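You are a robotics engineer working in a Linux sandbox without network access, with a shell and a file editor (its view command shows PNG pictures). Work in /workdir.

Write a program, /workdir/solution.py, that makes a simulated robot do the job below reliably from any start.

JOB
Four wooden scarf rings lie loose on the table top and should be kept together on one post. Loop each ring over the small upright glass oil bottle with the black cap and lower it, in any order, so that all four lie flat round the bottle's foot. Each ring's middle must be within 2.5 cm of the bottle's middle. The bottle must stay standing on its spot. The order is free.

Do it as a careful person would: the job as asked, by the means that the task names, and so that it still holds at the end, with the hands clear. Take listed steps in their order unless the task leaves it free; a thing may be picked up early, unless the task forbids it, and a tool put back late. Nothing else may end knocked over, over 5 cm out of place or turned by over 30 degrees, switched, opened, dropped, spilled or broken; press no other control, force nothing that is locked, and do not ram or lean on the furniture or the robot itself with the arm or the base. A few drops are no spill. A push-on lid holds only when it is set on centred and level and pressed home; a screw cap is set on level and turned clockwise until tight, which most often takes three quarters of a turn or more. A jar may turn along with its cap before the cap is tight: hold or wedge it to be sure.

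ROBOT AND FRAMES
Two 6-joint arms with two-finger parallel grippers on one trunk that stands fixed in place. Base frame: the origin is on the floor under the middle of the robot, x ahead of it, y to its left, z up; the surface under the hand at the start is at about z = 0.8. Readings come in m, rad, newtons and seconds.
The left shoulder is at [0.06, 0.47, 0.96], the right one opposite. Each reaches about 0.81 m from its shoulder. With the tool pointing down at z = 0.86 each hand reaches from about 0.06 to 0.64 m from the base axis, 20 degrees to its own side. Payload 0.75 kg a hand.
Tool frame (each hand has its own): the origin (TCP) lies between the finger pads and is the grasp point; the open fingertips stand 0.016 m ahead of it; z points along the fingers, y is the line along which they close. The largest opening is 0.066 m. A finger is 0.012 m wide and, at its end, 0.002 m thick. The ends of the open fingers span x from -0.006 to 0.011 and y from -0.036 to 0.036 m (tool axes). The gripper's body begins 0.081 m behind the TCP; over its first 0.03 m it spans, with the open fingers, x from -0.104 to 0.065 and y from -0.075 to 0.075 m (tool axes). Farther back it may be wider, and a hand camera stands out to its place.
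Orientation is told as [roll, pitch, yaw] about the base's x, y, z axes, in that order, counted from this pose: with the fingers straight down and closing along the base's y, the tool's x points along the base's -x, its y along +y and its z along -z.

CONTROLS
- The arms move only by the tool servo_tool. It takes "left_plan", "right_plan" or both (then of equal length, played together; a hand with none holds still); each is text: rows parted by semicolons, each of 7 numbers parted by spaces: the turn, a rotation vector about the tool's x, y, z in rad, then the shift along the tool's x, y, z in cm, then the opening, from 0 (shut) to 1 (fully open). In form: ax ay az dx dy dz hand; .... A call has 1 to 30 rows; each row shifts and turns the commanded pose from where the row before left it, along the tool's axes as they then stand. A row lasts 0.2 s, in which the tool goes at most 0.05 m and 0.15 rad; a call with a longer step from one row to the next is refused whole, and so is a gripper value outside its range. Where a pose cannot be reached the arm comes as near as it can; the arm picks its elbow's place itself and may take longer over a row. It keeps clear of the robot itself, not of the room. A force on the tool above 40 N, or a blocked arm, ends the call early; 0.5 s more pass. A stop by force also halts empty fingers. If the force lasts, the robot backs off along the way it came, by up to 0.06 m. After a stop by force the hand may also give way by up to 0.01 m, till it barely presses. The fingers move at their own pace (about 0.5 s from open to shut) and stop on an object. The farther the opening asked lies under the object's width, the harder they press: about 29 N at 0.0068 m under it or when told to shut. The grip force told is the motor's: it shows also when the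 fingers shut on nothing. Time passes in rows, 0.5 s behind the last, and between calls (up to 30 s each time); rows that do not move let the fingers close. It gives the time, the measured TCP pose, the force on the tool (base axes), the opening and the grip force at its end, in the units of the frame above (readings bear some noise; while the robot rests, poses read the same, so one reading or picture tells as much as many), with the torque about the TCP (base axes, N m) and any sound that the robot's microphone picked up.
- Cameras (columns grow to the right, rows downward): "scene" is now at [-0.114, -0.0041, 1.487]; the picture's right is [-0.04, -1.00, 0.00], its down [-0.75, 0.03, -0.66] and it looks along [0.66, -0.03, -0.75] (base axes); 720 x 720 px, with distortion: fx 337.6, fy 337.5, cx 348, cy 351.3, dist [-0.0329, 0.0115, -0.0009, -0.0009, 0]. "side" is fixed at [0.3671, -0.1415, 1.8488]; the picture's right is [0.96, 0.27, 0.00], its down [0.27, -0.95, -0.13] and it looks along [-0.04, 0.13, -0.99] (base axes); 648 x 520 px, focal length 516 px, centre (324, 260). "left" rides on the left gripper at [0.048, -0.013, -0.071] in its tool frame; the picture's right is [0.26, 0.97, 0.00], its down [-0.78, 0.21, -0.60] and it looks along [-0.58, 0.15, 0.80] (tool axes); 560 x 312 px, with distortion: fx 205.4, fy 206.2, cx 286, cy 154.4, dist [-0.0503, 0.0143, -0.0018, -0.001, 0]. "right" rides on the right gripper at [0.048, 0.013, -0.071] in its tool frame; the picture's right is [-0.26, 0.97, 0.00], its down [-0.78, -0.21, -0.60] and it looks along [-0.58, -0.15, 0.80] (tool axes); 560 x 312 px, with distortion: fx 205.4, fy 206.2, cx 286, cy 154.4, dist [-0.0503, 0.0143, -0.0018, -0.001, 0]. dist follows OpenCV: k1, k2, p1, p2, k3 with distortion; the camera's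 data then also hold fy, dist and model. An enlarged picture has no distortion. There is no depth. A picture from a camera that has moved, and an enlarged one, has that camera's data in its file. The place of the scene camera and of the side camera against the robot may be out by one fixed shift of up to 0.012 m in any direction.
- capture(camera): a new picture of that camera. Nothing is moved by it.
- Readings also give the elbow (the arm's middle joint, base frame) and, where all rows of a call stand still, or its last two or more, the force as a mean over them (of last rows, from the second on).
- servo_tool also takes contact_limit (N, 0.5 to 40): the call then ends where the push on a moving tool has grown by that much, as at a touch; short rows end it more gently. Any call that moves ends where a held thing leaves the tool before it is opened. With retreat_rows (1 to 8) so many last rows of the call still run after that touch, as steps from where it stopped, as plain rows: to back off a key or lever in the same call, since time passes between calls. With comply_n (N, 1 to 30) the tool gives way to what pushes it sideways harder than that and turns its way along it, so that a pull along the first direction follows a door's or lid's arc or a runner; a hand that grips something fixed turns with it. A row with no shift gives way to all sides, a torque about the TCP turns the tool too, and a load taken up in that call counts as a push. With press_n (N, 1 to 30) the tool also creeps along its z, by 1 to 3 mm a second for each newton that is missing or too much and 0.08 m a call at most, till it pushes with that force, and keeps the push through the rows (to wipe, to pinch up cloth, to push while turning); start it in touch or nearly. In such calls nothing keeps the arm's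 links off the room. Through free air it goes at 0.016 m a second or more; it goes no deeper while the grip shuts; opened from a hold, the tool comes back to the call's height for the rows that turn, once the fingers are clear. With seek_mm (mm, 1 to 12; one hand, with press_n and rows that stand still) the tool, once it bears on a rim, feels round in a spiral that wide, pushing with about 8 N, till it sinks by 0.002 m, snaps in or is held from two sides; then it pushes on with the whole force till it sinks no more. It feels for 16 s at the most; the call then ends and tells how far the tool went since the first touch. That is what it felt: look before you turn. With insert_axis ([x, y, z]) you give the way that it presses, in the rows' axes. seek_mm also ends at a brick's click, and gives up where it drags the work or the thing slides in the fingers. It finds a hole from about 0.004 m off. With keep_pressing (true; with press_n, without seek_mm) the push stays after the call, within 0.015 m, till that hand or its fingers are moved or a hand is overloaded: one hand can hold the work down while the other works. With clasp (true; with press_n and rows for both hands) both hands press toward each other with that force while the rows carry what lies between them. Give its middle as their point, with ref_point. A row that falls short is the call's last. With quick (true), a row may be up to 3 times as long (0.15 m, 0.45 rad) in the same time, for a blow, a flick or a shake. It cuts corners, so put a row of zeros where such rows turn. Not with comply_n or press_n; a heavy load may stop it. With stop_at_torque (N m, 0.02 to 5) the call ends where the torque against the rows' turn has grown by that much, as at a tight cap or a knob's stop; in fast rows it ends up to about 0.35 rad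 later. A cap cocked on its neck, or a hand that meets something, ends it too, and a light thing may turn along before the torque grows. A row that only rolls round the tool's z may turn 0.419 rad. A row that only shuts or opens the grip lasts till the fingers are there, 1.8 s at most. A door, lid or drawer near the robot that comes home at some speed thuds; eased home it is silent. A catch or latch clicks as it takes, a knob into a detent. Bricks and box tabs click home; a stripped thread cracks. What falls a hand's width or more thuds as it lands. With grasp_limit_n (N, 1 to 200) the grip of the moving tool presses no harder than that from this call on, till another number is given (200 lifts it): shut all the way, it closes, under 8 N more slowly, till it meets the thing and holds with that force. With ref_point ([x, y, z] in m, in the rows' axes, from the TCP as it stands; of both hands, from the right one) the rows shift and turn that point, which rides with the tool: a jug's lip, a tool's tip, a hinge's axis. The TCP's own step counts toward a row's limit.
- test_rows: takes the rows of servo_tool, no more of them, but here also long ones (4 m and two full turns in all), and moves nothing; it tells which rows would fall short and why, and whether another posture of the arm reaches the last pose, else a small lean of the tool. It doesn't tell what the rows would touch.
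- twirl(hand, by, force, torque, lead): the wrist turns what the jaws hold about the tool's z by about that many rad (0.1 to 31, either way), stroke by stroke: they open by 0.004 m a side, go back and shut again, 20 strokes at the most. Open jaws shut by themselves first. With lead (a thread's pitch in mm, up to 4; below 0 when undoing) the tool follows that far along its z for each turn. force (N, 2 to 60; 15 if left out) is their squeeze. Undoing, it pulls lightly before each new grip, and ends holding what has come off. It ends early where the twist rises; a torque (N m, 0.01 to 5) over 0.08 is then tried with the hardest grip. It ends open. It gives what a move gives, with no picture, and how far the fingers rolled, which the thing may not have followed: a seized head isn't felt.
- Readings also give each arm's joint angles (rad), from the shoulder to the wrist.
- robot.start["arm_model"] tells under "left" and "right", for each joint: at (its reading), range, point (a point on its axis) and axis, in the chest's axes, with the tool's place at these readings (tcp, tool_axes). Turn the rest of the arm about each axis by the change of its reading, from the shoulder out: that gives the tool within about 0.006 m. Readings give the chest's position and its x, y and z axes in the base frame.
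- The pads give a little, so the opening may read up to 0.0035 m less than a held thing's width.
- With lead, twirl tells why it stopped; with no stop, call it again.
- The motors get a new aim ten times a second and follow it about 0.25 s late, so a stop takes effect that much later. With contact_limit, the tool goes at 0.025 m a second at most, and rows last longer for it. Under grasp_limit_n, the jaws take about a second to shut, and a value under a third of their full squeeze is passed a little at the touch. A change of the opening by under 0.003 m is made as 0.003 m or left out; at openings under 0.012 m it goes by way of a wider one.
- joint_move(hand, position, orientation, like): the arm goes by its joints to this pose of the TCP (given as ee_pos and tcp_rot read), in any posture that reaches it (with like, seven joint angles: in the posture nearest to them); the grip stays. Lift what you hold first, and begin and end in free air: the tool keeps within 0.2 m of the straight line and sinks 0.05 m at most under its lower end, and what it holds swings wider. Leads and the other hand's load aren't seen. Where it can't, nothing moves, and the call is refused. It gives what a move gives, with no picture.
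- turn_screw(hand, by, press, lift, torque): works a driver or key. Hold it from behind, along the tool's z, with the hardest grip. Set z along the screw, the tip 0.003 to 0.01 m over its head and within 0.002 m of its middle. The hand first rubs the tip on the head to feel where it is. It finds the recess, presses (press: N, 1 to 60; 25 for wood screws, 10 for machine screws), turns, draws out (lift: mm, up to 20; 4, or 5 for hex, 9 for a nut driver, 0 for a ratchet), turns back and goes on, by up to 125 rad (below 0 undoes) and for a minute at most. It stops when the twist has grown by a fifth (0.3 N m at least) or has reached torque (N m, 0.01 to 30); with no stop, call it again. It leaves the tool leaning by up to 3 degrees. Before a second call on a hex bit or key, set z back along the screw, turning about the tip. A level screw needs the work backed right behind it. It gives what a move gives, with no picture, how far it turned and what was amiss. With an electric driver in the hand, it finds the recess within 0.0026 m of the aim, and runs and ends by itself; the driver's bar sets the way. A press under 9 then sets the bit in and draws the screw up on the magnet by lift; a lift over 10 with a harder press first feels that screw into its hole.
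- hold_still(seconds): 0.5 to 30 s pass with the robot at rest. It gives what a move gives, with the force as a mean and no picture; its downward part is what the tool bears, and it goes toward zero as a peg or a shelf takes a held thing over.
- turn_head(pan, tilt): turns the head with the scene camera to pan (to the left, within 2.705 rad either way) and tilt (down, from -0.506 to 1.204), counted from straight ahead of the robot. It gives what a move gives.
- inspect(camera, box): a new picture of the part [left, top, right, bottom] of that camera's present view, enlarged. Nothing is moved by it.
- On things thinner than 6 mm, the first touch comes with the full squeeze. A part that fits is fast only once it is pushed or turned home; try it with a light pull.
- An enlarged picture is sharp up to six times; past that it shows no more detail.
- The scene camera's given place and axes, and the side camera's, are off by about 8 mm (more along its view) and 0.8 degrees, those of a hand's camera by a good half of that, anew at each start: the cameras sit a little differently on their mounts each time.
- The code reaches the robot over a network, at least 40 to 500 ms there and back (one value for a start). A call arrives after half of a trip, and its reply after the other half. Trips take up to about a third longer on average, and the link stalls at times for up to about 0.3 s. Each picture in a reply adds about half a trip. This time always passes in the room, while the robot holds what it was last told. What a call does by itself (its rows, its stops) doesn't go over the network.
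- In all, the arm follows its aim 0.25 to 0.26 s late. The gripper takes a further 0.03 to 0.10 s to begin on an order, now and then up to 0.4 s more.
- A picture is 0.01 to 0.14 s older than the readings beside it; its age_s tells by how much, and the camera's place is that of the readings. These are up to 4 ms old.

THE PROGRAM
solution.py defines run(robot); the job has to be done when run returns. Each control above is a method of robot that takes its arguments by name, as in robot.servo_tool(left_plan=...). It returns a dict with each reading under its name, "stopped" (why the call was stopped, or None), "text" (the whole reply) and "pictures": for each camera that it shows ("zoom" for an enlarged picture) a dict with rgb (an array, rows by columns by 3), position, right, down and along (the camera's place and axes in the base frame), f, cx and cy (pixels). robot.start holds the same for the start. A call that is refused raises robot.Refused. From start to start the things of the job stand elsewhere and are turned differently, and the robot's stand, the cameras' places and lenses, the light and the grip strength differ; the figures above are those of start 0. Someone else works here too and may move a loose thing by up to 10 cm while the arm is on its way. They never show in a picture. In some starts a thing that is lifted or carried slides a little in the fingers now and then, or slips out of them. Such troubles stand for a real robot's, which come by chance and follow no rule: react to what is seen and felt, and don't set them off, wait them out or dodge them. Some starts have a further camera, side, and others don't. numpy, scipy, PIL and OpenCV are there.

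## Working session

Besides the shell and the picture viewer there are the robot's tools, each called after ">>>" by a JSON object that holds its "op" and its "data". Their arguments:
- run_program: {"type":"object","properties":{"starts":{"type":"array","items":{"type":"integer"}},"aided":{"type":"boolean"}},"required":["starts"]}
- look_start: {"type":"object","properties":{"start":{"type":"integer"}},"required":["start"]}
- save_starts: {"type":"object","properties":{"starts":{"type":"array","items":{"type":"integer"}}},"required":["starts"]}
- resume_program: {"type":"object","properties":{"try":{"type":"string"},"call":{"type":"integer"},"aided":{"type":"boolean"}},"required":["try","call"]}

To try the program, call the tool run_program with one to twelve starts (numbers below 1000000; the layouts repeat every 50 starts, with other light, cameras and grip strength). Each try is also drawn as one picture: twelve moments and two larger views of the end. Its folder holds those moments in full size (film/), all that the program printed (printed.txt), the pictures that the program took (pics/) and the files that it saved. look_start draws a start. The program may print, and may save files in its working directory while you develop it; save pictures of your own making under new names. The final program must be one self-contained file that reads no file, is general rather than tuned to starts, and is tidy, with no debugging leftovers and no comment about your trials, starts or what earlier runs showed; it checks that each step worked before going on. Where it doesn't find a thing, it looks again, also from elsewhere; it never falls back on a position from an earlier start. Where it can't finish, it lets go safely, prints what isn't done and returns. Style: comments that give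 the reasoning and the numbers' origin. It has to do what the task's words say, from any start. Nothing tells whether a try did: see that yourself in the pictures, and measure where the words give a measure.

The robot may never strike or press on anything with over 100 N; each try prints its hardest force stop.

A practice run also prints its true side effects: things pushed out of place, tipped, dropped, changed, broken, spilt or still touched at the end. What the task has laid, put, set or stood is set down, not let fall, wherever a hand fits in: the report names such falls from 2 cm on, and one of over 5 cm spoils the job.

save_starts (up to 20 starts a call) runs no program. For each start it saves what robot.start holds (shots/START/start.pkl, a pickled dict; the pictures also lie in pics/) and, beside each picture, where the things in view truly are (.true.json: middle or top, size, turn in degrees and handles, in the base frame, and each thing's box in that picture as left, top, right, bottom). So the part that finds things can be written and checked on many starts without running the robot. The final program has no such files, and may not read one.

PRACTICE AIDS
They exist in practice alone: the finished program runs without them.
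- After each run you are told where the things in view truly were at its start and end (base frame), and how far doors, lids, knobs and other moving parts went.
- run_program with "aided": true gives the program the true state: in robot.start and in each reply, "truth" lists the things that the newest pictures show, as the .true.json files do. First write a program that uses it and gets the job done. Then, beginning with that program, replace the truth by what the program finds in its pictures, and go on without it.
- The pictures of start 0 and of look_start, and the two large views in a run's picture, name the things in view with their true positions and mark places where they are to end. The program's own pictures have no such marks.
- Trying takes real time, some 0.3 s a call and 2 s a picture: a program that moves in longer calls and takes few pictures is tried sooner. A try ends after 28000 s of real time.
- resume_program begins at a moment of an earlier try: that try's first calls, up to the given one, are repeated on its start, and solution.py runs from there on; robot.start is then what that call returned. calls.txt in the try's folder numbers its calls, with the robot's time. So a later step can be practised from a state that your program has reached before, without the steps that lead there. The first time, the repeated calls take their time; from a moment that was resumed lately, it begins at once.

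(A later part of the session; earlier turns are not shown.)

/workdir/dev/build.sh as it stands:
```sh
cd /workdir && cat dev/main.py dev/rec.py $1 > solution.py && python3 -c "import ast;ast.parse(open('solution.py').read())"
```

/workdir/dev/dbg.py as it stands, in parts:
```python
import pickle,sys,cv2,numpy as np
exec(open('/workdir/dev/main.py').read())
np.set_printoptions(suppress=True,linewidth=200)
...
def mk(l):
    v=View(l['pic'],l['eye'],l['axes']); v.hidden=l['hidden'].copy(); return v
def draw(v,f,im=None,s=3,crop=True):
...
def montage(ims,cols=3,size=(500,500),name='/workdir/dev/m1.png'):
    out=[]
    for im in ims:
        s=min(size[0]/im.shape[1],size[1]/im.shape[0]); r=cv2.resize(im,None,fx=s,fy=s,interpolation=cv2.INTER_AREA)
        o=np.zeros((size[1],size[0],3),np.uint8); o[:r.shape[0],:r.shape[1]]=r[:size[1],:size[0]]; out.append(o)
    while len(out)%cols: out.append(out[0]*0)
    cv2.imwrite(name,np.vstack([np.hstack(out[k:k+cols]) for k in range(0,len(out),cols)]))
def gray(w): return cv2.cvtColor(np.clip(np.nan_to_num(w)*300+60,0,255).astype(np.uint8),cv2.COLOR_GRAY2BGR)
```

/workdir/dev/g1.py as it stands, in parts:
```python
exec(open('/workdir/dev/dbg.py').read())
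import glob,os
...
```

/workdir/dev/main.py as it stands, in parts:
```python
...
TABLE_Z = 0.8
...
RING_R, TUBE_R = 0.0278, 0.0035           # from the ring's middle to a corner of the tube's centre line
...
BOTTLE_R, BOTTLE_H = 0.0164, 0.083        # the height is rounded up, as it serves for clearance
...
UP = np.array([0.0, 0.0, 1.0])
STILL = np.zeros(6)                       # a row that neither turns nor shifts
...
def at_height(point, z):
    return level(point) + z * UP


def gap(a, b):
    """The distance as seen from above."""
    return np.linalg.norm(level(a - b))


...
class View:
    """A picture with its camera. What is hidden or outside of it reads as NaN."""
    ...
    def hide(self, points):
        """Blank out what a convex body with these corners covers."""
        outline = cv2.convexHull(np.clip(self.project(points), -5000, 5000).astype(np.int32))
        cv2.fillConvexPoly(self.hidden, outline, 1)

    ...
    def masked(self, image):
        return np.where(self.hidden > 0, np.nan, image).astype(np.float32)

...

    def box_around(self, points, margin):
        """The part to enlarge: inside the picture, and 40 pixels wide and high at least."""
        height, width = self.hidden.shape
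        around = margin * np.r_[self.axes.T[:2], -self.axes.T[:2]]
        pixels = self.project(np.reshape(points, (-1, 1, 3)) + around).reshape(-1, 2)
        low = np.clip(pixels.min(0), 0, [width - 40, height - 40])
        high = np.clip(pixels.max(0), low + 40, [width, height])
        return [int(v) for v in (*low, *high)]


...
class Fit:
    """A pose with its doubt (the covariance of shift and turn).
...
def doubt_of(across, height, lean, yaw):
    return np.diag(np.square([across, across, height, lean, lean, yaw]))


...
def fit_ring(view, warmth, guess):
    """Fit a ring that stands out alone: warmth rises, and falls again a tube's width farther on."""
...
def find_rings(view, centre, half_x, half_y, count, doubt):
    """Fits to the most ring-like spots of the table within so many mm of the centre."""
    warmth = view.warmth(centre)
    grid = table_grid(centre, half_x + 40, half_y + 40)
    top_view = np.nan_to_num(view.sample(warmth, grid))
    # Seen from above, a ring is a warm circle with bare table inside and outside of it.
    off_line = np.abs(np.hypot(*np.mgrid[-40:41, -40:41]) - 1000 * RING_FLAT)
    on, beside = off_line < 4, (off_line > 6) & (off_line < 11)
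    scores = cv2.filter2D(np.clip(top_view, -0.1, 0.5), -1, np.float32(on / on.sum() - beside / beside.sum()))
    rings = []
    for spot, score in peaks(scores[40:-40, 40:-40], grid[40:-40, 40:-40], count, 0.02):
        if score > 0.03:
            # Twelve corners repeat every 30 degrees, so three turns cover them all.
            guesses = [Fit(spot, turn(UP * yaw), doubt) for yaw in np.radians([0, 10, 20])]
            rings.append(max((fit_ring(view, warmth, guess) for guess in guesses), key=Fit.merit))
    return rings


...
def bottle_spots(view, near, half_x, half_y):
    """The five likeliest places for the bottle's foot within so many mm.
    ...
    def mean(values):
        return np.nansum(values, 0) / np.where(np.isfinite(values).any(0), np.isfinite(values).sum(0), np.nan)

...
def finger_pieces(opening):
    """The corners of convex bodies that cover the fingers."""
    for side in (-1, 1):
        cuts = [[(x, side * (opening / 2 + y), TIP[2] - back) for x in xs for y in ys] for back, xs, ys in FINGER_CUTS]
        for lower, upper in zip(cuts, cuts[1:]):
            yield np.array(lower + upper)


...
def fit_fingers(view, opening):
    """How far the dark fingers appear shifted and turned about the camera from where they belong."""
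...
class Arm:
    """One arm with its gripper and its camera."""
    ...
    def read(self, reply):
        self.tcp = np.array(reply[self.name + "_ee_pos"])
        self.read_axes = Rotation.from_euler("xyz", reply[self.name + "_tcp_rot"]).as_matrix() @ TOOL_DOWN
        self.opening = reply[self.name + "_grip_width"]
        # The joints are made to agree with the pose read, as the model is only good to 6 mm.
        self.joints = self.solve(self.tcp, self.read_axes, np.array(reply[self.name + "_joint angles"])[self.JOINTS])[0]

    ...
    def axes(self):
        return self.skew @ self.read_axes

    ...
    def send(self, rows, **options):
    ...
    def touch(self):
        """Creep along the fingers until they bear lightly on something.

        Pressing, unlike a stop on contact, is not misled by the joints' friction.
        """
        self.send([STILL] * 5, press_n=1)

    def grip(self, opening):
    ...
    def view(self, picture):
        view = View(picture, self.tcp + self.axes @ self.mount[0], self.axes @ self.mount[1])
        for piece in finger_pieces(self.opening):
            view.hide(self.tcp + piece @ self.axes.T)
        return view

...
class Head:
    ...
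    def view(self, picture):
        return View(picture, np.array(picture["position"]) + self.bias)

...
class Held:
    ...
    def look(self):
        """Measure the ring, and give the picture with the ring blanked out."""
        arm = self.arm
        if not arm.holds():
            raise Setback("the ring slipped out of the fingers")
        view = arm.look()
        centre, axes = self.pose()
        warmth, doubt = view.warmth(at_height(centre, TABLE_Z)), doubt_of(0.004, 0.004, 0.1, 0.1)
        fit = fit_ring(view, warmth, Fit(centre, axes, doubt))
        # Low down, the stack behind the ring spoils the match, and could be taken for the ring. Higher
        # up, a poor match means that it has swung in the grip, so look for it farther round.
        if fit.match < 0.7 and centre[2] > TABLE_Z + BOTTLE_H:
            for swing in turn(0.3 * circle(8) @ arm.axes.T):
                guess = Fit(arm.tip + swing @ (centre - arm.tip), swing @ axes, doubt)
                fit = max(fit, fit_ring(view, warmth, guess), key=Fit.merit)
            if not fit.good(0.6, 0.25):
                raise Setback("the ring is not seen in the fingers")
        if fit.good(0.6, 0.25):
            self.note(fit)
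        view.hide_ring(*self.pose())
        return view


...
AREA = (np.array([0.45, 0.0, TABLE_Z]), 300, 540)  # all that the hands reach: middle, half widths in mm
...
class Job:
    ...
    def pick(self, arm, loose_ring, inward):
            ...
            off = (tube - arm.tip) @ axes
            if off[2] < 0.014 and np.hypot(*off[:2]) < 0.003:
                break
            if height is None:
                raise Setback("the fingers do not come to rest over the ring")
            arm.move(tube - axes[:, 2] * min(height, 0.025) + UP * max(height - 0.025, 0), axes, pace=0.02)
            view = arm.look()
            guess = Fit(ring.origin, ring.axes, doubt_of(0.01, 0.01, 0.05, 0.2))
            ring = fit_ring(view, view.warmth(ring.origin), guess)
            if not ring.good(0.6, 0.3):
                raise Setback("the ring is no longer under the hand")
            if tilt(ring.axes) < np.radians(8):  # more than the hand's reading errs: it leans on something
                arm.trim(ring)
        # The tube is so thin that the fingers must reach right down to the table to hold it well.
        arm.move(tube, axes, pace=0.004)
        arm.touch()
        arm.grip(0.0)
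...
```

```bash
cd /workdir; python3 - <<'E'
p=open('dev/dbg.py').read()
p=p.replace("v.hidden=l['hidden'].copy(); return v","[v.hide(l['tcp']+q@l['tool'].T) for q in finger_pieces(l['opening'])]; return v")
open('dev/dbg.py','w').write(p)
E
python3 dev/g1.py
cat > dev/g2.py <<'E'
exec(open('/workdir/dev/dbg.py').read())
cases=pickle.load(open('/workdir/dev/ringcases.pkl','rb'))
w0=View.warmth
def variant(thr,k,kd,ch=0):
    def warmth(self,around):
        w=w0(self,around)
        rgb=cv2.GaussianBlur(self.rgb,(0,0),0.8)
        glare=cv2.morphologyEx((rgb[...,ch]>thr).astype(np.uint8),cv2.MORPH_TOPHAT,np.ones((k,k)))>0
        return self.masked(np.where(glare,cv2.dilate(np.nan_to_num(w),np.ones((kd,kd))),w))
    return warmth
def ev(name,fn):
    View.warmth=fn; out=[]
    for c in cases:
        v=mk(c['l']); f=fit_ring(v,v.warmth(c['around']),Fit(c['origin'],c['axes'],doubt_of(.01,.01,.05,.2) if c['kind']=='table' else doubt_of(.004,.004,.1,.1)))
        out.append((f.match,*((f.origin-c['origin'])*1000)))
    out=np.array(out); kinds=np.array([c['kind'] for c in cases]); runs=np.array([c['run']+c['l']['h'] for c in cases])
    print(name,*[f"{k} {np.percentile(out[kinds==k,0],[0,1,5,25]).round(2)}" for k in ('table','held','low')],'34r',out[(runs=='016_start34right')&(kinds=='table')].mean(0).round(2))
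    return out
if __name__=='__main__':
    a=ev('base',w0)
    for v in ((245,13,13),(235,13,13),(245,13,9),(235,13,9),(225,13,13),(235,17,13),(235,13,13,1)):
        b=ev(v,variant(*v)); d=b[:,0]-a[:,0]; print('    worse',(d<-0.05).sum(),'better',(d>0.05).sum())
E
python3 dev/g2.py
```

```text
table 420 [0.72 0.8  0.87 0.98 0.99]
held 404 [0.71 0.8  0.88 0.97 0.99]
low 394 [0.47 0.52 0.63 0.76 0.84]
('016_start34', 'right') 0.79 0.71 [255 255 255] [255. 255. 255.]
('015_start25', 'right') 0.83 0.77 [255 255 255] [255. 250. 230.]
('014_start11', 'right') 0.9 0.83 [255 243 245] [210. 191. 173.]
('013_start11', 'right') 0.91 0.83 [255 240 227] [209. 191. 173.]
('012_start11', 'right') 0.91 0.83 [255 255 255] [232. 212. 197.]
('013_start13', 'left') 0.93 0.82 [253 250 248] [232.    228.405 228.   ]
('016_start34', 'left') 0.93 0.86 [255 255 255] [252. 249. 244.]
('015_start28', 'right') 0.95 0.85 [255 255 255] [255. 251. 242.]
('015_start26', 'left') 0.96 0.9 [244 234 235] [202. 181. 183.]
('015_start31', 'right') 0.96 0.9 [255 233 215] [207. 177. 170.]
('015_start29', 'right') 0.96 0.95 [255 255 255] [246. 209. 184.]
('013_start13', 'right') 0.96 0.89 [244 236 233] [185. 176. 170.]
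base table [0.71 0.79 0.86 0.97] held [0.72 0.81 0.9  0.96] low [0.47 0.54 0.64 0.76] 34r [ 0.79 -0.04 -0.    0.09]
(245, 13, 13) table [0.82 0.86 0.93 0.98] held [0.69 0.84 0.91 0.98] low [0.36 0.49 0.65 0.77] 34r [ 0.96  0.45  0.76 -0.33]
    worse 18 better 57
(235, 13, 13) table [0.82 0.89 0.95 0.98] held [0.64 0.78 0.91 0.98] low [0.36 0.49 0.64 0.77] 34r [ 0.95  0.56  0.88 -0.31]
    worse 38 better 64
(245, 13, 9) table [0.82 0.86 0.93 0.98] held [0.71 0.84 0.91 0.98] low [0.37 0.49 0.65 0.77] 34r [ 0.95  0.45  0.72 -0.34]
    worse 17 better 57
(235, 13, 9) table [0.82 0.89 0.96 0.98] held [0.69 0.78 0.91 0.98] low [0.37 0.49 0.64 0.77] 34r [ 0.96  0.57  0.84 -0.36]
    worse 26 better 64
(225, 13, 13) table [0.89 0.92 0.96 0.99] held [0.65 0.8  0.91 0.98] low [0.37 0.49 0.64 0.76] 34r [ 0.96  0.64  0.96 -0.26]
    worse 48 better 72
(235, 17, 13) table [0.82 0.89 0.95 0.98] held [0.53 0.78 0.92 0.98] low [0.36 0.49 0.64 0.77] 34r [ 0.95  0.56  0.88 -0.31]
    worse 34 better 66
(235, 13, 13, 1) table [0.82 0.86 0.93 0.98] held [0.56 0.82 0.91 0.98] low [0.36 0.51 0.64 0.77] 34r [ 0.95  0.56  0.91 -0.45]
    worse 28 better 52
```

```bash
cd /workdir; cat > dev/g3.py <<'E'
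exec(open('/workdir/dev/g2.py').read().split("if __name__")[0])
def variant(thr,th,k,kd,ch):
    def warmth(self,around):
        w=w0(self,around)
        rgb=cv2.GaussianBlur(self.rgb,(0,0),0.8)
        glare=(rgb[...,0]>thr)&(cv2.morphologyEx(rgb[...,ch],cv2.MORPH_TOPHAT,np.ones((k,k)))>th)
        return self.masked(np.where(glare,cv2.dilate(np.nan_to_num(w),np.ones((kd,kd))),w))
    return warmth
a=ev('base',w0)
for v in ((235,20,13,9,0),(235,20,13,9,1),(235,30,13,9,2),(245,20,13,9,1),(225,20,13,9,1),(235,20,19,9,1),(235,20,13,13,1),(235,10,13,9,1)):
    b=ev(v,variant(*v)); d=b[:,0]-a[:,0]; print('    worse',(d<-0.05).sum(),'better',(d>0.05).sum())
    if v==(235,20,13,9,1):
        ims=[]
        for i in np.argsort(d)[:6]:
            c=cases[i]; vv=mk(c['l']); w=vv.warmth(c['around']); f=fit_ring(vv,w,Fit(c['origin'],c['axes'],doubt_of(.004,.004,.1,.1)))
            print(c['run'],c['i'],c['kind'],a[i].round(2),b[i].round(2)); ims+=[draw(vv,f),draw(vv,f,gray(w))]
        montage(ims[::2]+ims[1::2],6,(300,330))
E
python3 dev/g3.py
```

```text
base table [0.71 0.79 0.86 0.97] held [0.72 0.81 0.9  0.96] low [0.47 0.54 0.64 0.76] 34r [ 0.79 -0.04 -0.    0.09]
(235, 20, 13, 9, 0) table [0.82 0.89 0.96 0.98] held [0.78 0.82 0.91 0.98] low [0.37 0.49 0.64 0.77] 34r [ 0.97  0.58  0.8  -0.29]
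    worse 25 better 63
(235, 20, 13, 9, 1) table [0.82 0.89 0.96 0.98] held [0.75 0.83 0.92 0.98] low [0.37 0.49 0.65 0.77] 34r [ 0.97  0.58  0.8  -0.28]
    worse 25 better 71
016_start34 50 low [ 0.56  0.19  0.11 -0.44] [ 0.37 -0.9   2.7  -1.01]
013_start20 24 low [ 0.72 -0.01 -0.02  0.11] [ 0.54 -3.24  1.6   1.45]
013_start16 45 low [ 0.81 -0.03 -0.05  0.15] [ 0.66  0.81 -0.19  0.31]
013_start15 23 low [ 0.99 -0.15  0.07  0.34] [ 0.86 -0.52  0.33  0.5 ]
015_start22 11 low [ 1.   -0.04 -0.02  0.11] [ 0.88 -1.26 -0.66  0.51]
015_start32 11 low [ 0.99 -0.04  0.01  0.16] [ 0.88 -0.57  0.3   0.2 ]
(235, 30, 13, 9, 2) table [0.82 0.89 0.95 0.98] held [0.79 0.85 0.91 0.98] low [0.42 0.49 0.64 0.77] 34r [ 0.97  0.56  0.81 -0.28]
    worse 27 better 67
(245, 20, 13, 9, 1) table [0.82 0.86 0.93 0.98] held [0.77 0.84 0.91 0.98] low [0.36 0.49 0.65 0.77] 34r [ 0.96  0.46  0.72 -0.33]
    worse 16 better 59
(225, 20, 13, 9, 1) table [0.89 0.93 0.96 0.99] held [0.78 0.81 0.91 0.98] low [0.41 0.5  0.64 0.76] 34r [ 0.96  0.65  0.91 -0.34]
    worse 38 better 79
(235, 20, 19, 9, 1) table [0.82 0.89 0.96 0.98] held [0.71 0.83 0.92 0.98] low [0.37 0.49 0.65 0.77] 34r [ 0.97  0.58  0.8  -0.28]
    worse 26 better 72
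(235, 20, 13, 13, 1) table [0.82 0.89 0.95 0.98] held [0.78 0.82 0.92 0.98] low [0.37 0.49 0.65 0.77] 34r [ 0.95  0.56  0.88 -0.32]
    worse 34 better 70
(235, 10, 13, 9, 1) table [0.82 0.89 0.96 0.98] held [0.67 0.82 0.92 0.98] low [0.37 0.49 0.65 0.77] 34r [ 0.96  0.57  0.83 -0.36]
    worse 26 better 71
```

View /workdir/dev/m1.png

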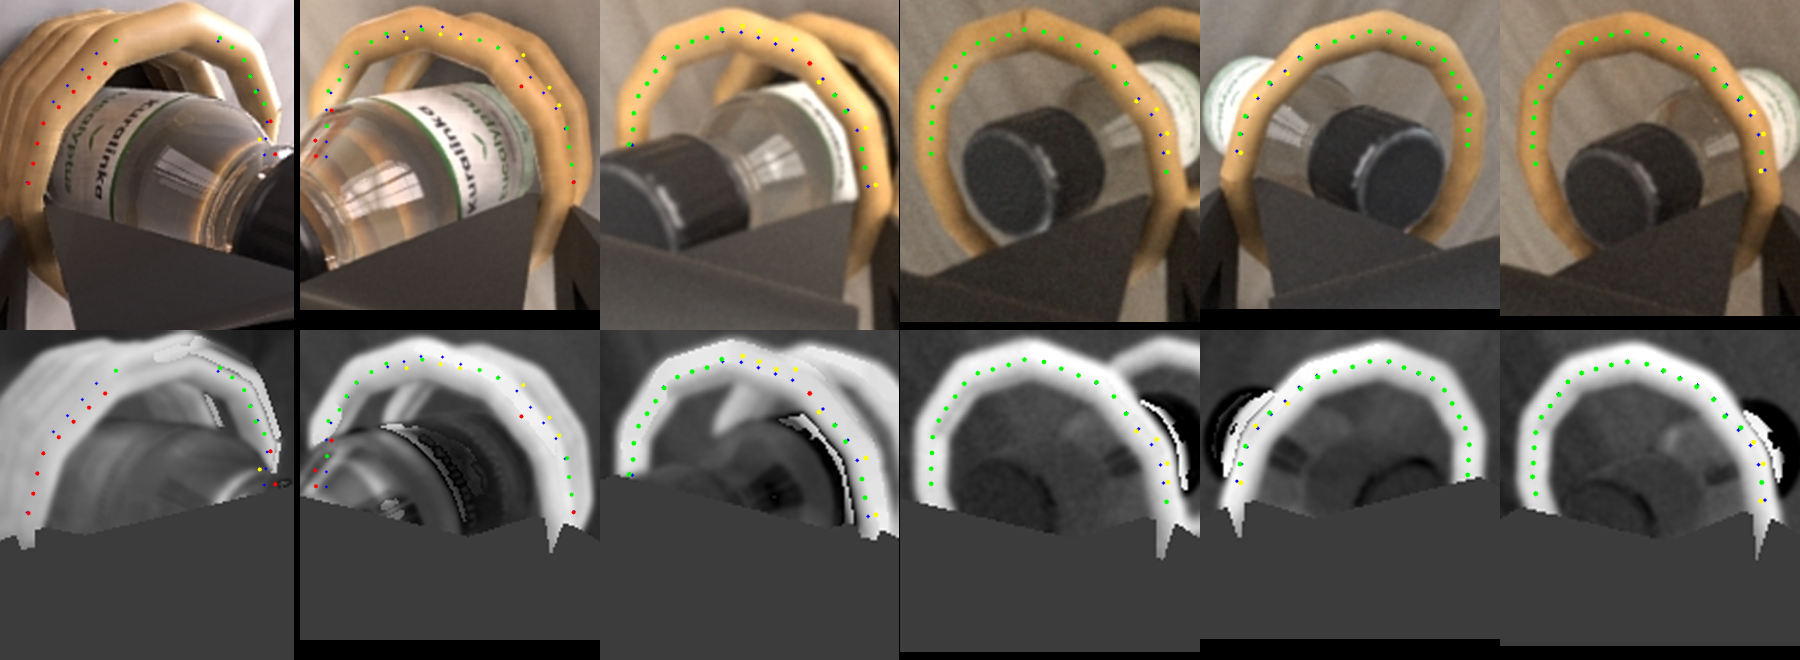

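```bash
cd /workdir; python3 - <<'E'
p=open('dev/main.py').read()
def rep(a,b):
    global p
    assert p.count(a)==1,(p.count(a),a)
    p=p.replace(a,b)
rep('''    def box_around(self, points, margin):''','''    def wood(self, around):
        """Warmth with the rings' highlights filled in; not for use where the white label lies behind.

        Glare bleaches one flank of a tube, which would make it seem narrower and to one side. So
        narrow streaks that are nearly white take the warmth of the wood next to them.
        """
        warmth, rgb = self.warmth(around), cv2.GaussianBlur(self.rgb, (0, 0), 0.8)
        streaks = cv2.morphologyEx(rgb[..., 1], cv2.MORPH_TOPHAT, np.ones((13, 13))) > 20
        beside = cv2.dilate(np.nan_to_num(warmth), np.ones((9, 9)))
        return self.masked(np.where(streaks & (rgb[..., 0] > 235), beside, warmth))

    def box_around(self, points, margin):''')
rep('''    warmth = view.warmth(centre)
    grid''','''    warmth = view.wood(centre)
    grid''')
rep("ring = fit_ring(view, view.warmth(ring.origin), guess)","ring = fit_ring(view, view.wood(ring.origin), guess)")
rep('''        warmth, doubt = view.warmth(at_height(centre, TABLE_Z)), doubt_of(0.004, 0.004, 0.1, 0.1)
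''','''        high_up = centre[2] > TABLE_Z + BOTTLE_H
        warmth = (view.wood if high_up else view.warmth)(at_height(centre, TABLE_Z))
        doubt = doubt_of(0.004, 0.004, 0.1, 0.1)
''')
rep("if fit.match < 0.7 and centre[2] > TABLE_Z + BOTTLE_H:","if high_up and fit.match < 0.7:")
rep('''        """Creep along the fingers until they bear lightly on something.

        Pressing, unlike a stop on contact, is not misled by the joints' friction.
        """
        self.send([STILL] * 5, press_n=1)
''','''        """Creep along the fingers, some millimetres a call, until they bear on something and get no farther.

        Pressing, unlike a stop on contact, is not misled by the joints' friction.
        """
        for _ in range(8):
            before = self.tip
            if self.send([STILL] * 5, press_n=2) or (self.tip - before) @ self.axes[:, 2] < 0.001:
                return
''')
open('dev/main.py','w').write(p)
E
ls shots | tr '\n' ' '
```

```text
0 1 10 11 12 13 14 15 16 17 18 19 2 20 21 22 23 24 25 26 27 28 29 3 30 31 32 33 34 35 36 37 38 39 4 5 6 7 8 9 
```

>>> {"op": "save_starts", "data": {"starts": [50,51,52,53,54,55,56,57,58,59,60,61,62,63,64,65,66,67,68,69]}}

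```text
shots/50: start.pkl, pics/000_scene.true.json, pics/000_right.true.json, pics/000_left.true.json, pics/000_side.true.json
shots/51: start.pkl, pics/000_scene.true.json, pics/000_right.true.json, pics/000_left.true.json, pics/000_side.true.json
shots/52: start.pkl, pics/000_scene.true.json, pics/000_right.true.json, pics/000_left.true.json, pics/000_side.true.json
shots/53: start.pkl, pics/000_scene.true.json, pics/000_right.true.json, pics/000_left.true.json, pics/000_side.true.json
shots/54: start.pkl, pics/000_scene.true.json, pics/000_right.true.json, pics/000_left.true.json, pics/000_side.true.json
shots/55: start.pkl, pics/000_scene.true.json, pics/000_right.true.json, pics/000_left.true.json, pics/000_side.true.json
shots/56: start.pkl, pics/000_scene.true.json, pics/000_right.true.json, pics/000_left.true.json, pics/000_side.true.json
shots/57: start.pkl, pics/000_scene.true.json, pics/000_right.true.json, pics/000_left.true.json, pics/000_side.true.json
shots/58: start.pkl, pics/000_scene.true.json, pics/000_right.true.json, pics/000_left.true.json, pics/000_side.true.json
shots/59: start.pkl, pics/000_scene.true.json, pics/000_right.true.json, pics/000_left.true.json, pics/000_side.true.json
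shots/60: start.pkl, pics/000_scene.true.json, pics/000_right.true.json, pics/000_left.true.json, pics/000_side.true.json
shots/61: start.pkl, pics/000_scene.true.json, pics/000_right.true.json, pics/000_left.true.json, pics/000_side.true.json
shots/62: start.pkl, pics/000_scene.true.json, pics/000_right.true.json, pics/000_left.true.json, pics/000_side.true.json
shots/63: start.pkl, pics/000_scene.true.json, pics/000_right.true.json, pics/000_left.true.json, pics/000_side.true.json
shots/64: start.pkl, pics/000_scene.true.json, pics/000_right.true.json, pics/000_left.true.json, pics/000_side.true.json
shots/65: start.pkl, pics/000_scene.true.json, pics/000_right.true.json, pics/000_left.true.json, pics/000_side.true.json
shots/66: start.pkl, pics/000_scene.true.json, pics/000_right.true.json, pics/000_left.true.json, pics/000_side.true.json
shots/67: start.pkl, pics/000_scene.true.json, pics/000_right.true.json, pics/000_left.true.json, pics/000_side.true.json
shots/68: start.pkl, pics/000_scene.true.json, pics/000_right.true.json, pics/000_left.true.json, pics/000_side.true.json
shots/69: start.pkl, pics/000_scene.true.json, pics/000_right.true.json, pics/000_left.true.json, pics/000_side.true.json
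```

>>> {"op": "save_starts", "data": {"starts": [70,71,72,73,74,75,76,77,78,79,80,81,82,83,84,85,86,87,88,89]}}

```text
shots/70: start.pkl, pics/000_scene.true.json, pics/000_right.true.json, pics/000_left.true.json, pics/000_side.true.json
shots/71: start.pkl, pics/000_scene.true.json, pics/000_right.true.json, pics/000_left.true.json, pics/000_side.true.json
shots/72: start.pkl, pics/000_scene.true.json, pics/000_right.true.json, pics/000_left.true.json, pics/000_side.true.json
shots/73: start.pkl, pics/000_scene.true.json, pics/000_right.true.json, pics/000_left.true.json, pics/000_side.true.json
shots/74: start.pkl, pics/000_scene.true.json, pics/000_right.true.json, pics/000_left.true.json, pics/000_side.true.json
shots/75: start.pkl, pics/000_scene.true.json, pics/000_right.true.json, pics/000_left.true.json, pics/000_side.true.json
shots/76: start.pkl, pics/000_scene.true.json, pics/000_right.true.json, pics/000_left.true.json, pics/000_side.true.json
shots/77: start.pkl, pics/000_scene.true.json, pics/000_right.true.json, pics/000_left.true.json, pics/000_side.true.json
shots/78: start.pkl, pics/000_scene.true.json, pics/000_right.true.json, pics/000_left.true.json, pics/000_side.true.json
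shots/79: start.pkl, pics/000_scene.true.json, pics/000_right.true.json, pics/000_left.true.json, pics/000_side.true.json
shots/80: start.pkl, pics/000_scene.true.json, pics/000_right.true.json, pics/000_left.true.json, pics/000_side.true.json
shots/81: start.pkl, pics/000_scene.true.json, pics/000_right.true.json, pics/000_left.true.json, pics/000_side.true.json
shots/82: start.pkl, pics/000_scene.true.json, pics/000_right.true.json, pics/000_left.true.json, pics/000_side.true.json
shots/83: start.pkl, pics/000_scene.true.json, pics/000_right.true.json, pics/000_left.true.json, pics/000_side.true.json
shots/84: start.pkl, pics/000_scene.true.json, pics/000_right.true.json, pics/000_left.true.json, pics/000_side.true.json
shots/85: start.pkl, pics/000_scene.true.json, pics/000_right.true.json, pics/000_left.true.json, pics/000_side.true.json
shots/86: start.pkl, pics/000_scene.true.json, pics/000_right.true.json, pics/000_left.true.json, pics/000_side.true.json
shots/87: start.pkl, pics/000_scene.true.json, pics/000_right.true.json, pics/000_left.true.json, pics/000_side.true.json
shots/88: start.pkl, pics/000_scene.true.json, pics/000_right.true.json, pics/000_left.true.json, pics/000_side.true.json
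shots/89: start.pkl, pics/000_scene.true.json, pics/000_right.true.json, pics/000_left.true.json, pics/000_side.true.json
```

```bash
cd /workdir; cat > dev/g4.py <<'E'
exec(open('/workdir/dev/dbg.py').read())
import json,glob
from multiprocessing import Pool
wood=View.wood
class R: pass
def one(s):
    st=pickle.load(open(f'/workdir/shots/{s}/start.pkl','rb')); r=R(); r.start=st
    out=dict(s=s,rows=[],fing=[])
    for h in ('left','right'):
        a=Arm(r,h); given=View(a.lens); e,ax=(given.eye-a.tcp)@a.read_axes,a.read_axes.T@given.axes
        f=fit_fingers(View(a.lens,e,ax),a.opening); out['fing'].append((f.match,f.seen,np.linalg.norm(f.origin-e)))
        T=json.load(open(f'/workdir/shots/{s}/pics/000_{h}.true.json'))
        T=T if isinstance(T,list) else T.get('things') or T.get('truth')
        for t in T:
            if 'ring' in t['name']:
                c=np.array(t['middle']); row=[]
                for fn in (View.warmth,wood):
                    View.wood=fn; v=a.view(a.lens)
                    rs=[q for q in find_rings(v,c,45,45,2,doubt_of(.02,.02,.08,.2)) if gap(q.origin,c)<0.045]
                    b=max(rs,key=Fit.merit) if rs else None
                    row+=[b.match,b.seen] if b else [0,0]
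                out['rows'].append((h,*row))
    T=json.load(open(f'/workdir/shots/{s}/pics/000_scene.true.json')); T=T if isinstance(T,list) else T.get('things') or T.get('truth')
    true=[np.array(t['middle']) for t in T if 'ring' in t['name']]; foot=[at_height(t['middle'],0.8) for t in T if 'bottle' in t['name']][0]
    v=View(st['pictures']['scene']); out['scene']=[]; out['false']=[]
    for fn in (View.warmth,wood):
        View.wood=fn; rs=find_rings(v,AREA[0]+TUBE_R*UP,*AREA[1:],8,doubt_of(.01,.001,.05,.2))
        out['scene'].append([max([q.match for q in rs if gap(q.origin,c)<0.035],default=0) for c in true])
        out['false'].append(max([q.match for q in rs if q.seen>0.5 and all(gap(q.origin,c)>0.05 for c in true)],default=0))
    sp=bottle_spots(v,*AREA); out['rank']=next((i for i,p in enumerate(sp) if gap(p,foot)<0.035),-1)
    return out
if __name__=='__main__':
    S=sorted(int(d.split('/')[-1]) for d in glob.glob('/workdir/shots/*'))
    O=Pool(4).map(one,S); pickle.dump(O,open('/workdir/dev/g4.pkl','wb'))
    F=np.array([f for o in O for f in o['fing']]); print('fingers',np.percentile(F[:,0],[0,2,10,50]).round(2),F[:,1].min(),F[:,2].max())
    A=np.array([r[1:] for o in O for r in o['rows']]); A=A[np.maximum(A[:,1],A[:,3])>0.8]
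    print('hand rings',len(A),np.percentile(A[:,0],[0,2,10,50]).round(2),np.percentile(A[:,2],[0,2,10,50]).round(2))
    for k in (0,1):
        m=np.array([x for o in O for x in o['scene'][k]]); print('scene',k,np.percentile(m,[0,2,5,10,25,50]).round(2),(m<0.15).sum(),'false',np.sort([o['false'][k] for o in O])[-5:].round(2))
    print('rank',np.bincount([o['rank']+1 for o in O]),[(o['s'],o['rank']) for o in O if o['rank'] not in (0,1)])
    print([(o['s'],np.round(o['scene'],2).tolist()) for o in O if min(o['scene'][1])<0.15])
E
nproc; time python3 dev/g4.py
```

```text
2multiprocessing.pool.RemoteTraceback: 
"""
Traceback (most recent call last):
  File "/workdir/dev/g4.py", line 16, in one
    c=np.array(t['middle']); row=[]
               ~^^^^^^^^^^
KeyError: 'middle'
"""

The above exception was the direct cause of the following exception:

Traceback (most recent call last):
  File "/workdir/dev/g4.py", line 34, in <module>
    O=Pool(4).map(one,S); pickle.dump(O,open('/workdir/dev/g4.pkl','wb'))
KeyError: 'middle'

real	0m3.468s
user	0m3.549s
sys	0m1.292s
```

```bash
cd /workdir; grep -l '"name": "[^"]*ring' shots/*/pics/000_left.true.json | head -2; python3 - <<'E'
import json,glob,collections
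c=collections.Counter()
for f in glob.glob('/workdir/shots/*/pics/000_*.true.json'):
    d=json.load(open(f)); T=d if isinstance(d,list) else d.get('things') or d.get('truth')
    for t in T: c[t['name'],tuple(t.keys())]+=1
for k,v in c.most_common(): print(k,v)
E
```

```text
shots/0/pics/000_left.true.json
shots/1/pics/000_left.true.json
('wooden scarf ring', ('name', 'centre', 'size', 'yaw', 'tilt', 'foot_top_z', 'box')) 1132
('sorting table', ('name', 'top', 'size', 'yaw')) 320
('oil dropper bottle', ('name', 'centre', 'size', 'yaw', 'tilt', 'foot_top_z', 'box')) 235
('lid', ('name', 'centre', 'size', 'yaw', 'tilt', 'foot_top_z', 'box')) 215
('wooden scarf ring', ('name', 'centre', 'size', 'yaw', 'tilt', 'foot_top_z')) 148
('right table drawer', ('name', 'centre', 'moves', 'axis', 'now', 'shut_open')) 108
('lid', ('name', 'centre', 'size', 'yaw', 'tilt', 'foot_top_z')) 105
('oil dropper bottle', ('name', 'centre', 'size', 'yaw', 'tilt', 'foot_top_z')) 85
('right table drawer', ('name', 'centre', 'moves', 'axis', 'now', 'shut_open', 'box')) 44
('middle table drawer', ('name', 'centre', 'moves', 'axis', 'now', 'shut_open')) 15
('left table drawer', ('name', 'centre', 'moves', 'axis', 'now', 'shut_open')) 15
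('middle table drawer', ('name', 'centre', 'moves', 'axis', 'now', 'shut_open', 'box')) 5
('left table drawer', ('name', 'centre', 'moves', 'axis', 'now', 'shut_open', 'box')) 5
('square scarf', ('name', 'centre', 'corners', 'top_z', 'own_corners', 'lies_open', 'box')) 5
('square scarf', ('name', 'centre', 'corners', 'top_z', 'own_corners', 'lies_open')) 3
```

```bash
cd /workdir; sed -i "s/t\['middle'\]/t['centre']/g" dev/g4.py; sed -i 's/Pool(4)/Pool(2)/' dev/g4.py; time python3 dev/g4.py
```

```text
fingers [0.92 0.93 0.96 0.99] 1.0 0.016379542893428183
hand rings 267 [0.02 0.67 0.9  0.94] [0.   0.81 0.9  0.94]
scene 0 [0.   0.21 0.41 0.6  0.75 0.82] 6 false [0.14 0.14 0.16 0.26 0.28]
scene 1 [0.   0.21 0.41 0.59 0.74 0.82] 6 false [0.14 0.14 0.16 0.26 0.28]
rank [ 2 74  4] [(5, -1), (59, -1)]
[(5, [[0.84, 0.0, 0.8, 0.84], [0.84, 0.0, 0.8, 0.84]]), (59, [[0, 0, 0, 0], [0, 0, 0, 0]]), (62, [[0.89, 0.0, 0.8, 0.85], [0.89, 0.0, 0.8, 0.85]])]
real	1m16.170s
user	2m6.936s
sys	0m12.471s
```

```bash
cd /workdir; grep -l 'square scarf' shots/*/pics/*.true.json; python3 - <<'E'
exec(open('/workdir/dev/dbg.py').read())
montage([cv2.imread(f'/workdir/shots/{s}/pics/000_{c}.png') for s,c in ((59,'scene'),(9,'scene'),(62,'scene'),(59,'left'),(59,'right'),(5,'scene'))],3,(600,600))
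E
cat shots/59/pics/000_scene.json; cat shots/59/pics/000_scene.true.json | tr -d ' \n' | cut -c1-1500
```

```text
shots/23/pics/000_left.true.json
shots/23/pics/000_right.true.json
shots/23/pics/000_scene.true.json
shots/23/pics/000_side.true.json
shots/73/pics/000_left.true.json
shots/73/pics/000_right.true.json
shots/73/pics/000_scene.true.json
shots/73/pics/000_side.true.json
{"position": [-0.1265, -0.0205, 1.4752], "right": [-0.2477, -0.9688, 0.0], "down": [-0.8068, 0.2063, -0.5536], "along": [0.5364, -0.1372, -0.8328], "f": 285.5, "cx": 348.0, "cy": 351.3, "fy": 285.5, "dist": [-0.0329, 0.0115, -0.0009, -0.0009, 0], "model": "radial", "age_s": 0.044}{"time_s":0.0,"things":[{"name":"woodenscarfring","centre":[0.511,0.234,0.803],"size":[0.066,0.066,0.01],"yaw":-73.0,"tilt":0,"foot_top_z":[0.799,0.808],"box":[210,325,230,341]},{"name":"sortingtable","top":[0.805,0.425,0.8],"size":[1.73,0.67],"yaw":-90.0},{"name":"woodenscarfring","centre":[0.543,-0.138,0.803],"size":[0.066,0.066,0.01],"yaw":88.0,"tilt":0,"foot_top_z":[0.799,0.808],"box":[326,296,344,310]},{"name":"woodenscarfring","centre":[0.376,-0.112,0.803],"size":[0.066,0.066,0.01],"yaw":-48.0,"tilt":0,"foot_top_z":[0.799,0.808],"box":[328,335,350,353]},{"name":"woodenscarfring","centre":[0.327,0.107,0.803],"size":[0.066,0.066,0.01],"yaw":-138.0,"tilt":0,"foot_top_z":[0.799,0.808],"box":[255,364,277,384]},{"name":"lid","centre":[0.475,0.02,0.874],"size":[0.024,0.024,0.018],"yaw":-90.0,"tilt":0,"foot_top_z":[0.865,0.883],"box":[281,308,290,317]},{"name":"oildropperbottle","centre":[0.475,0.02,0.84],"size":[0.032,0.032,0.08],"yaw":-90.0,"tilt":0,"foot_top_z":[0.8,0.88],"box":[282,315,295,332]}]}
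```

View /workdir/dev/m1.png

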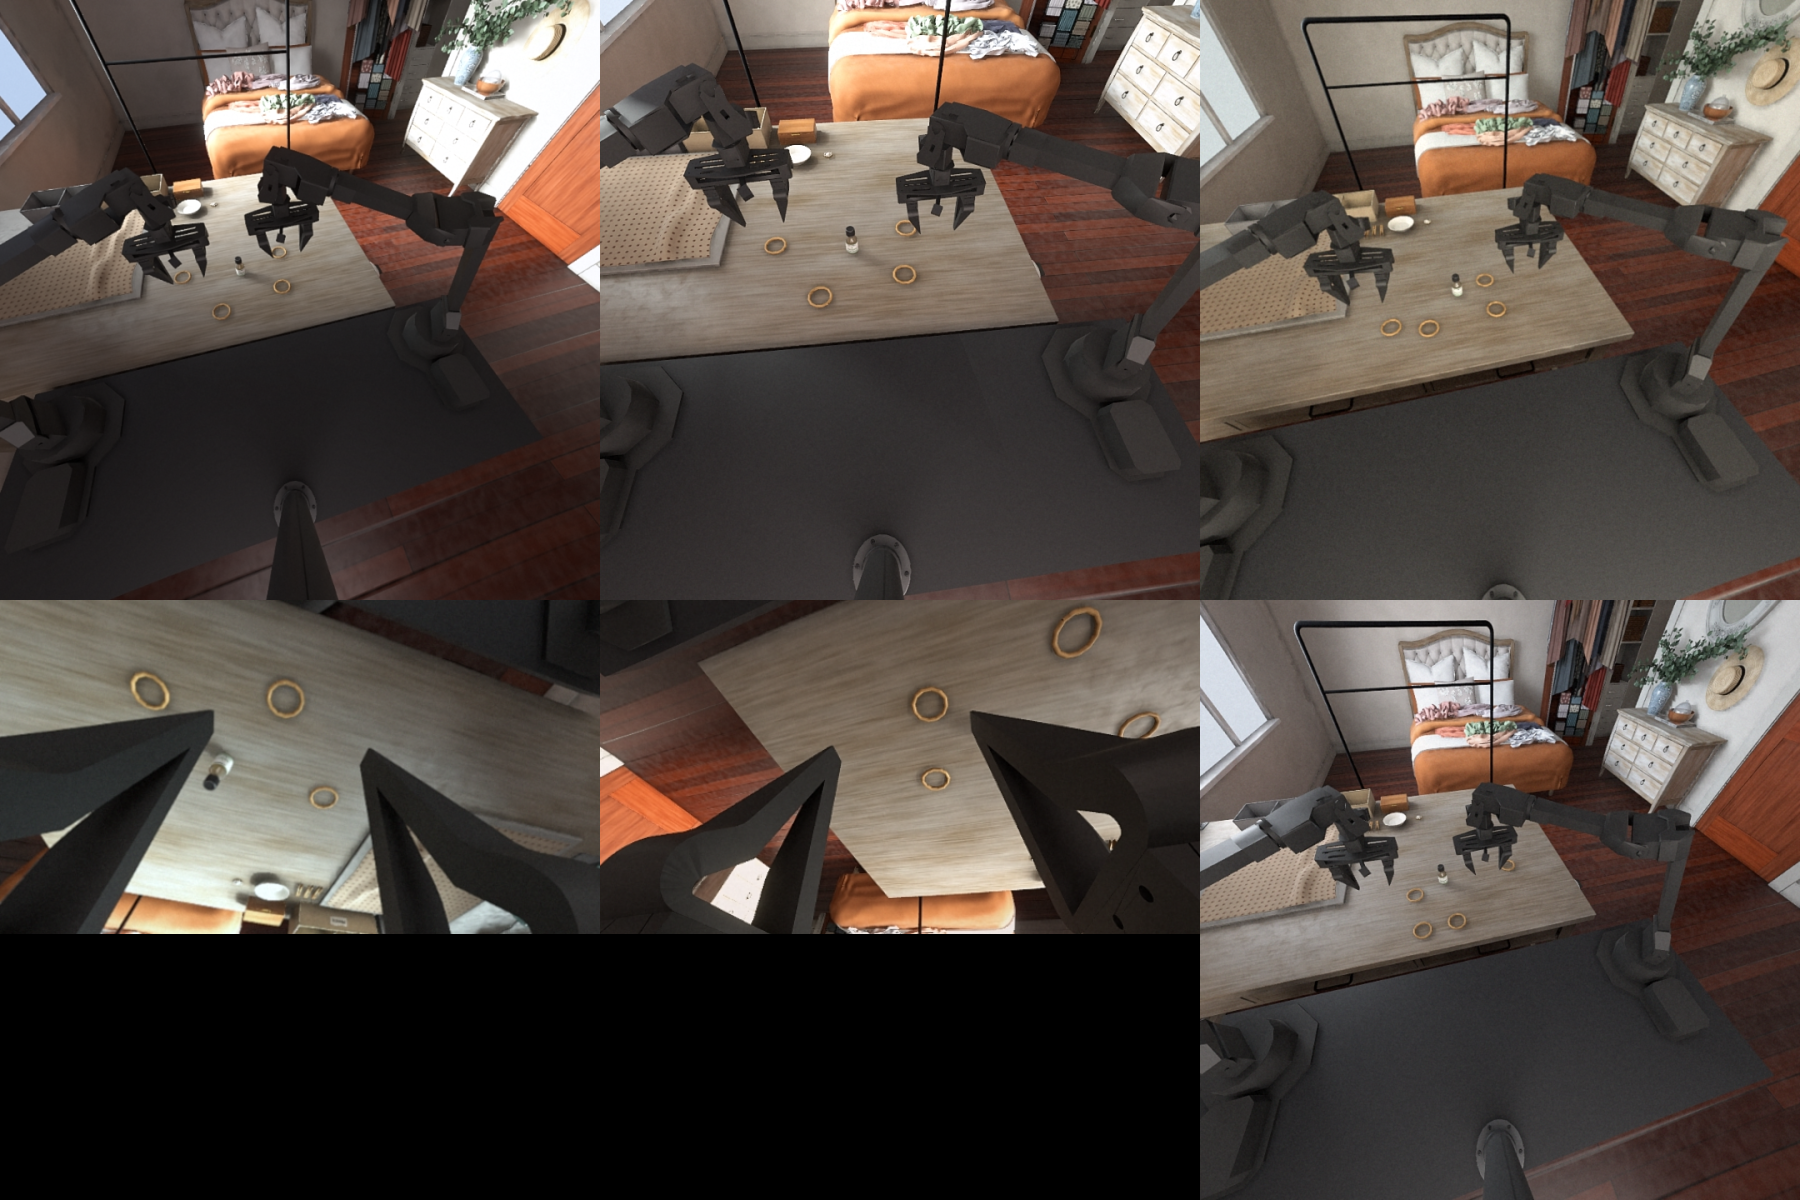

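```bash
cd /workdir; cat > dev/g5.py <<'E'
exec(open('/workdir/dev/dbg.py').read())
import json,glob
from multiprocessing import Pool
def one(s):
    st=pickle.load(open(f'/workdir/shots/{s}/start.pkl','rb'))
    T=json.load(open(f'/workdir/shots/{s}/pics/000_scene.true.json'))['things']
    true=[np.array(t['centre']) for t in T if 'ring' in t['name']]; foot=[at_height(t['centre'],0.8) for t in T if 'bottle' in t['name']][0]
    v=View(st['pictures']['scene'])
    rs=[r for r in find_rings(v,AREA[0]+TUBE_R*UP,*AREA[1:],8,doubt_of(.01,.001,.05,.2)) if r.match>0.3]
    offs=np.array([min((r.origin-c for c in true),key=np.linalg.norm)[:2] for r in rs])*1000
    sp=bottle_spots(v,*AREA); b=min((p-foot for p in sp),key=np.linalg.norm)[:2]*1000
    return s,np.linalg.norm(b),b.round(),np.abs(offs-b).max().round(),[round(r.match,2) for r in rs],v.focal[0]
S=sorted(int(d.split('/')[-1]) for d in glob.glob('/workdir/shots/*'))
O=Pool(2).map(one,S)
for o in sorted(O,key=lambda o:-o[1])[:6]: print(o)
print()
for o in sorted(O,key=lambda o:-o[3])[:4]: print(o)
print(np.percentile([o[1] for o in O],[50,90,100]), min(o[5] for o in O), max(o[5] for o in O))
E
python3 dev/g5.py
```

```text
(59, np.float64(43.18564576337835), array([-43.,  -4.]), np.float64(8.0), [np.float64(0.63), np.float64(0.61), np.float64(0.57), np.float64(0.37)], np.float64(285.5))
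(5, np.float64(38.01315561749645), array([ 31., -22.]), np.float64(13.0), [np.float64(0.84), np.float64(0.84), np.float64(0.8)], np.float64(287.4))
(62, np.float64(33.24154027718932), array([  9., -32.]), np.float64(5.0), [np.float64(0.89), np.float64(0.85), np.float64(0.8), np.float64(0.51)], np.float64(333.8))
(51, np.float64(32.01562118716427), array([31.,  8.]), np.float64(12.0), [np.float64(0.84), np.float64(0.8), np.float64(0.79), np.float64(0.8)], np.float64(380.9))
(79, np.float64(27.073972741361793), array([27., -2.]), np.float64(15.0), [np.float64(0.83), np.float64(0.8), np.float64(0.81), np.float64(0.66)], np.float64(378.1))
(87, np.float64(25.7099202643649), array([25.,  6.]), np.float64(4.0), [np.float64(0.91), np.float64(0.91), np.float64(0.86), np.float64(0.85)], np.float64(352.7))

(79, np.float64(27.073972741361793), array([27., -2.]), np.float64(15.0), [np.float64(0.83), np.float64(0.8), np.float64(0.81), np.float64(0.66)], np.float64(378.1))
(81, np.float64(23.25940669922603), array([ 21., -10.]), np.float64(15.0), [np.float64(0.72), np.float64(0.67), np.float64(0.67), np.float64(0.59)], np.float64(339.3))
(5, np.float64(38.01315561749645), array([ 31., -22.]), np.float64(13.0), [np.float64(0.84), np.float64(0.84), np.float64(0.8)], np.float64(287.4))
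(15, np.float64(7.810249675906622), array([-5., -6.]), np.float64(13.0), [np.float64(0.94), np.float64(0.94), np.float64(0.88), np.float64(0.88)], np.float64(382.9))
[10.90832691 23.44145327 43.18564576] 285.5 399.7
```

```bash
cd /workdir; sh dev/build.sh
```

```text
(no output)
```

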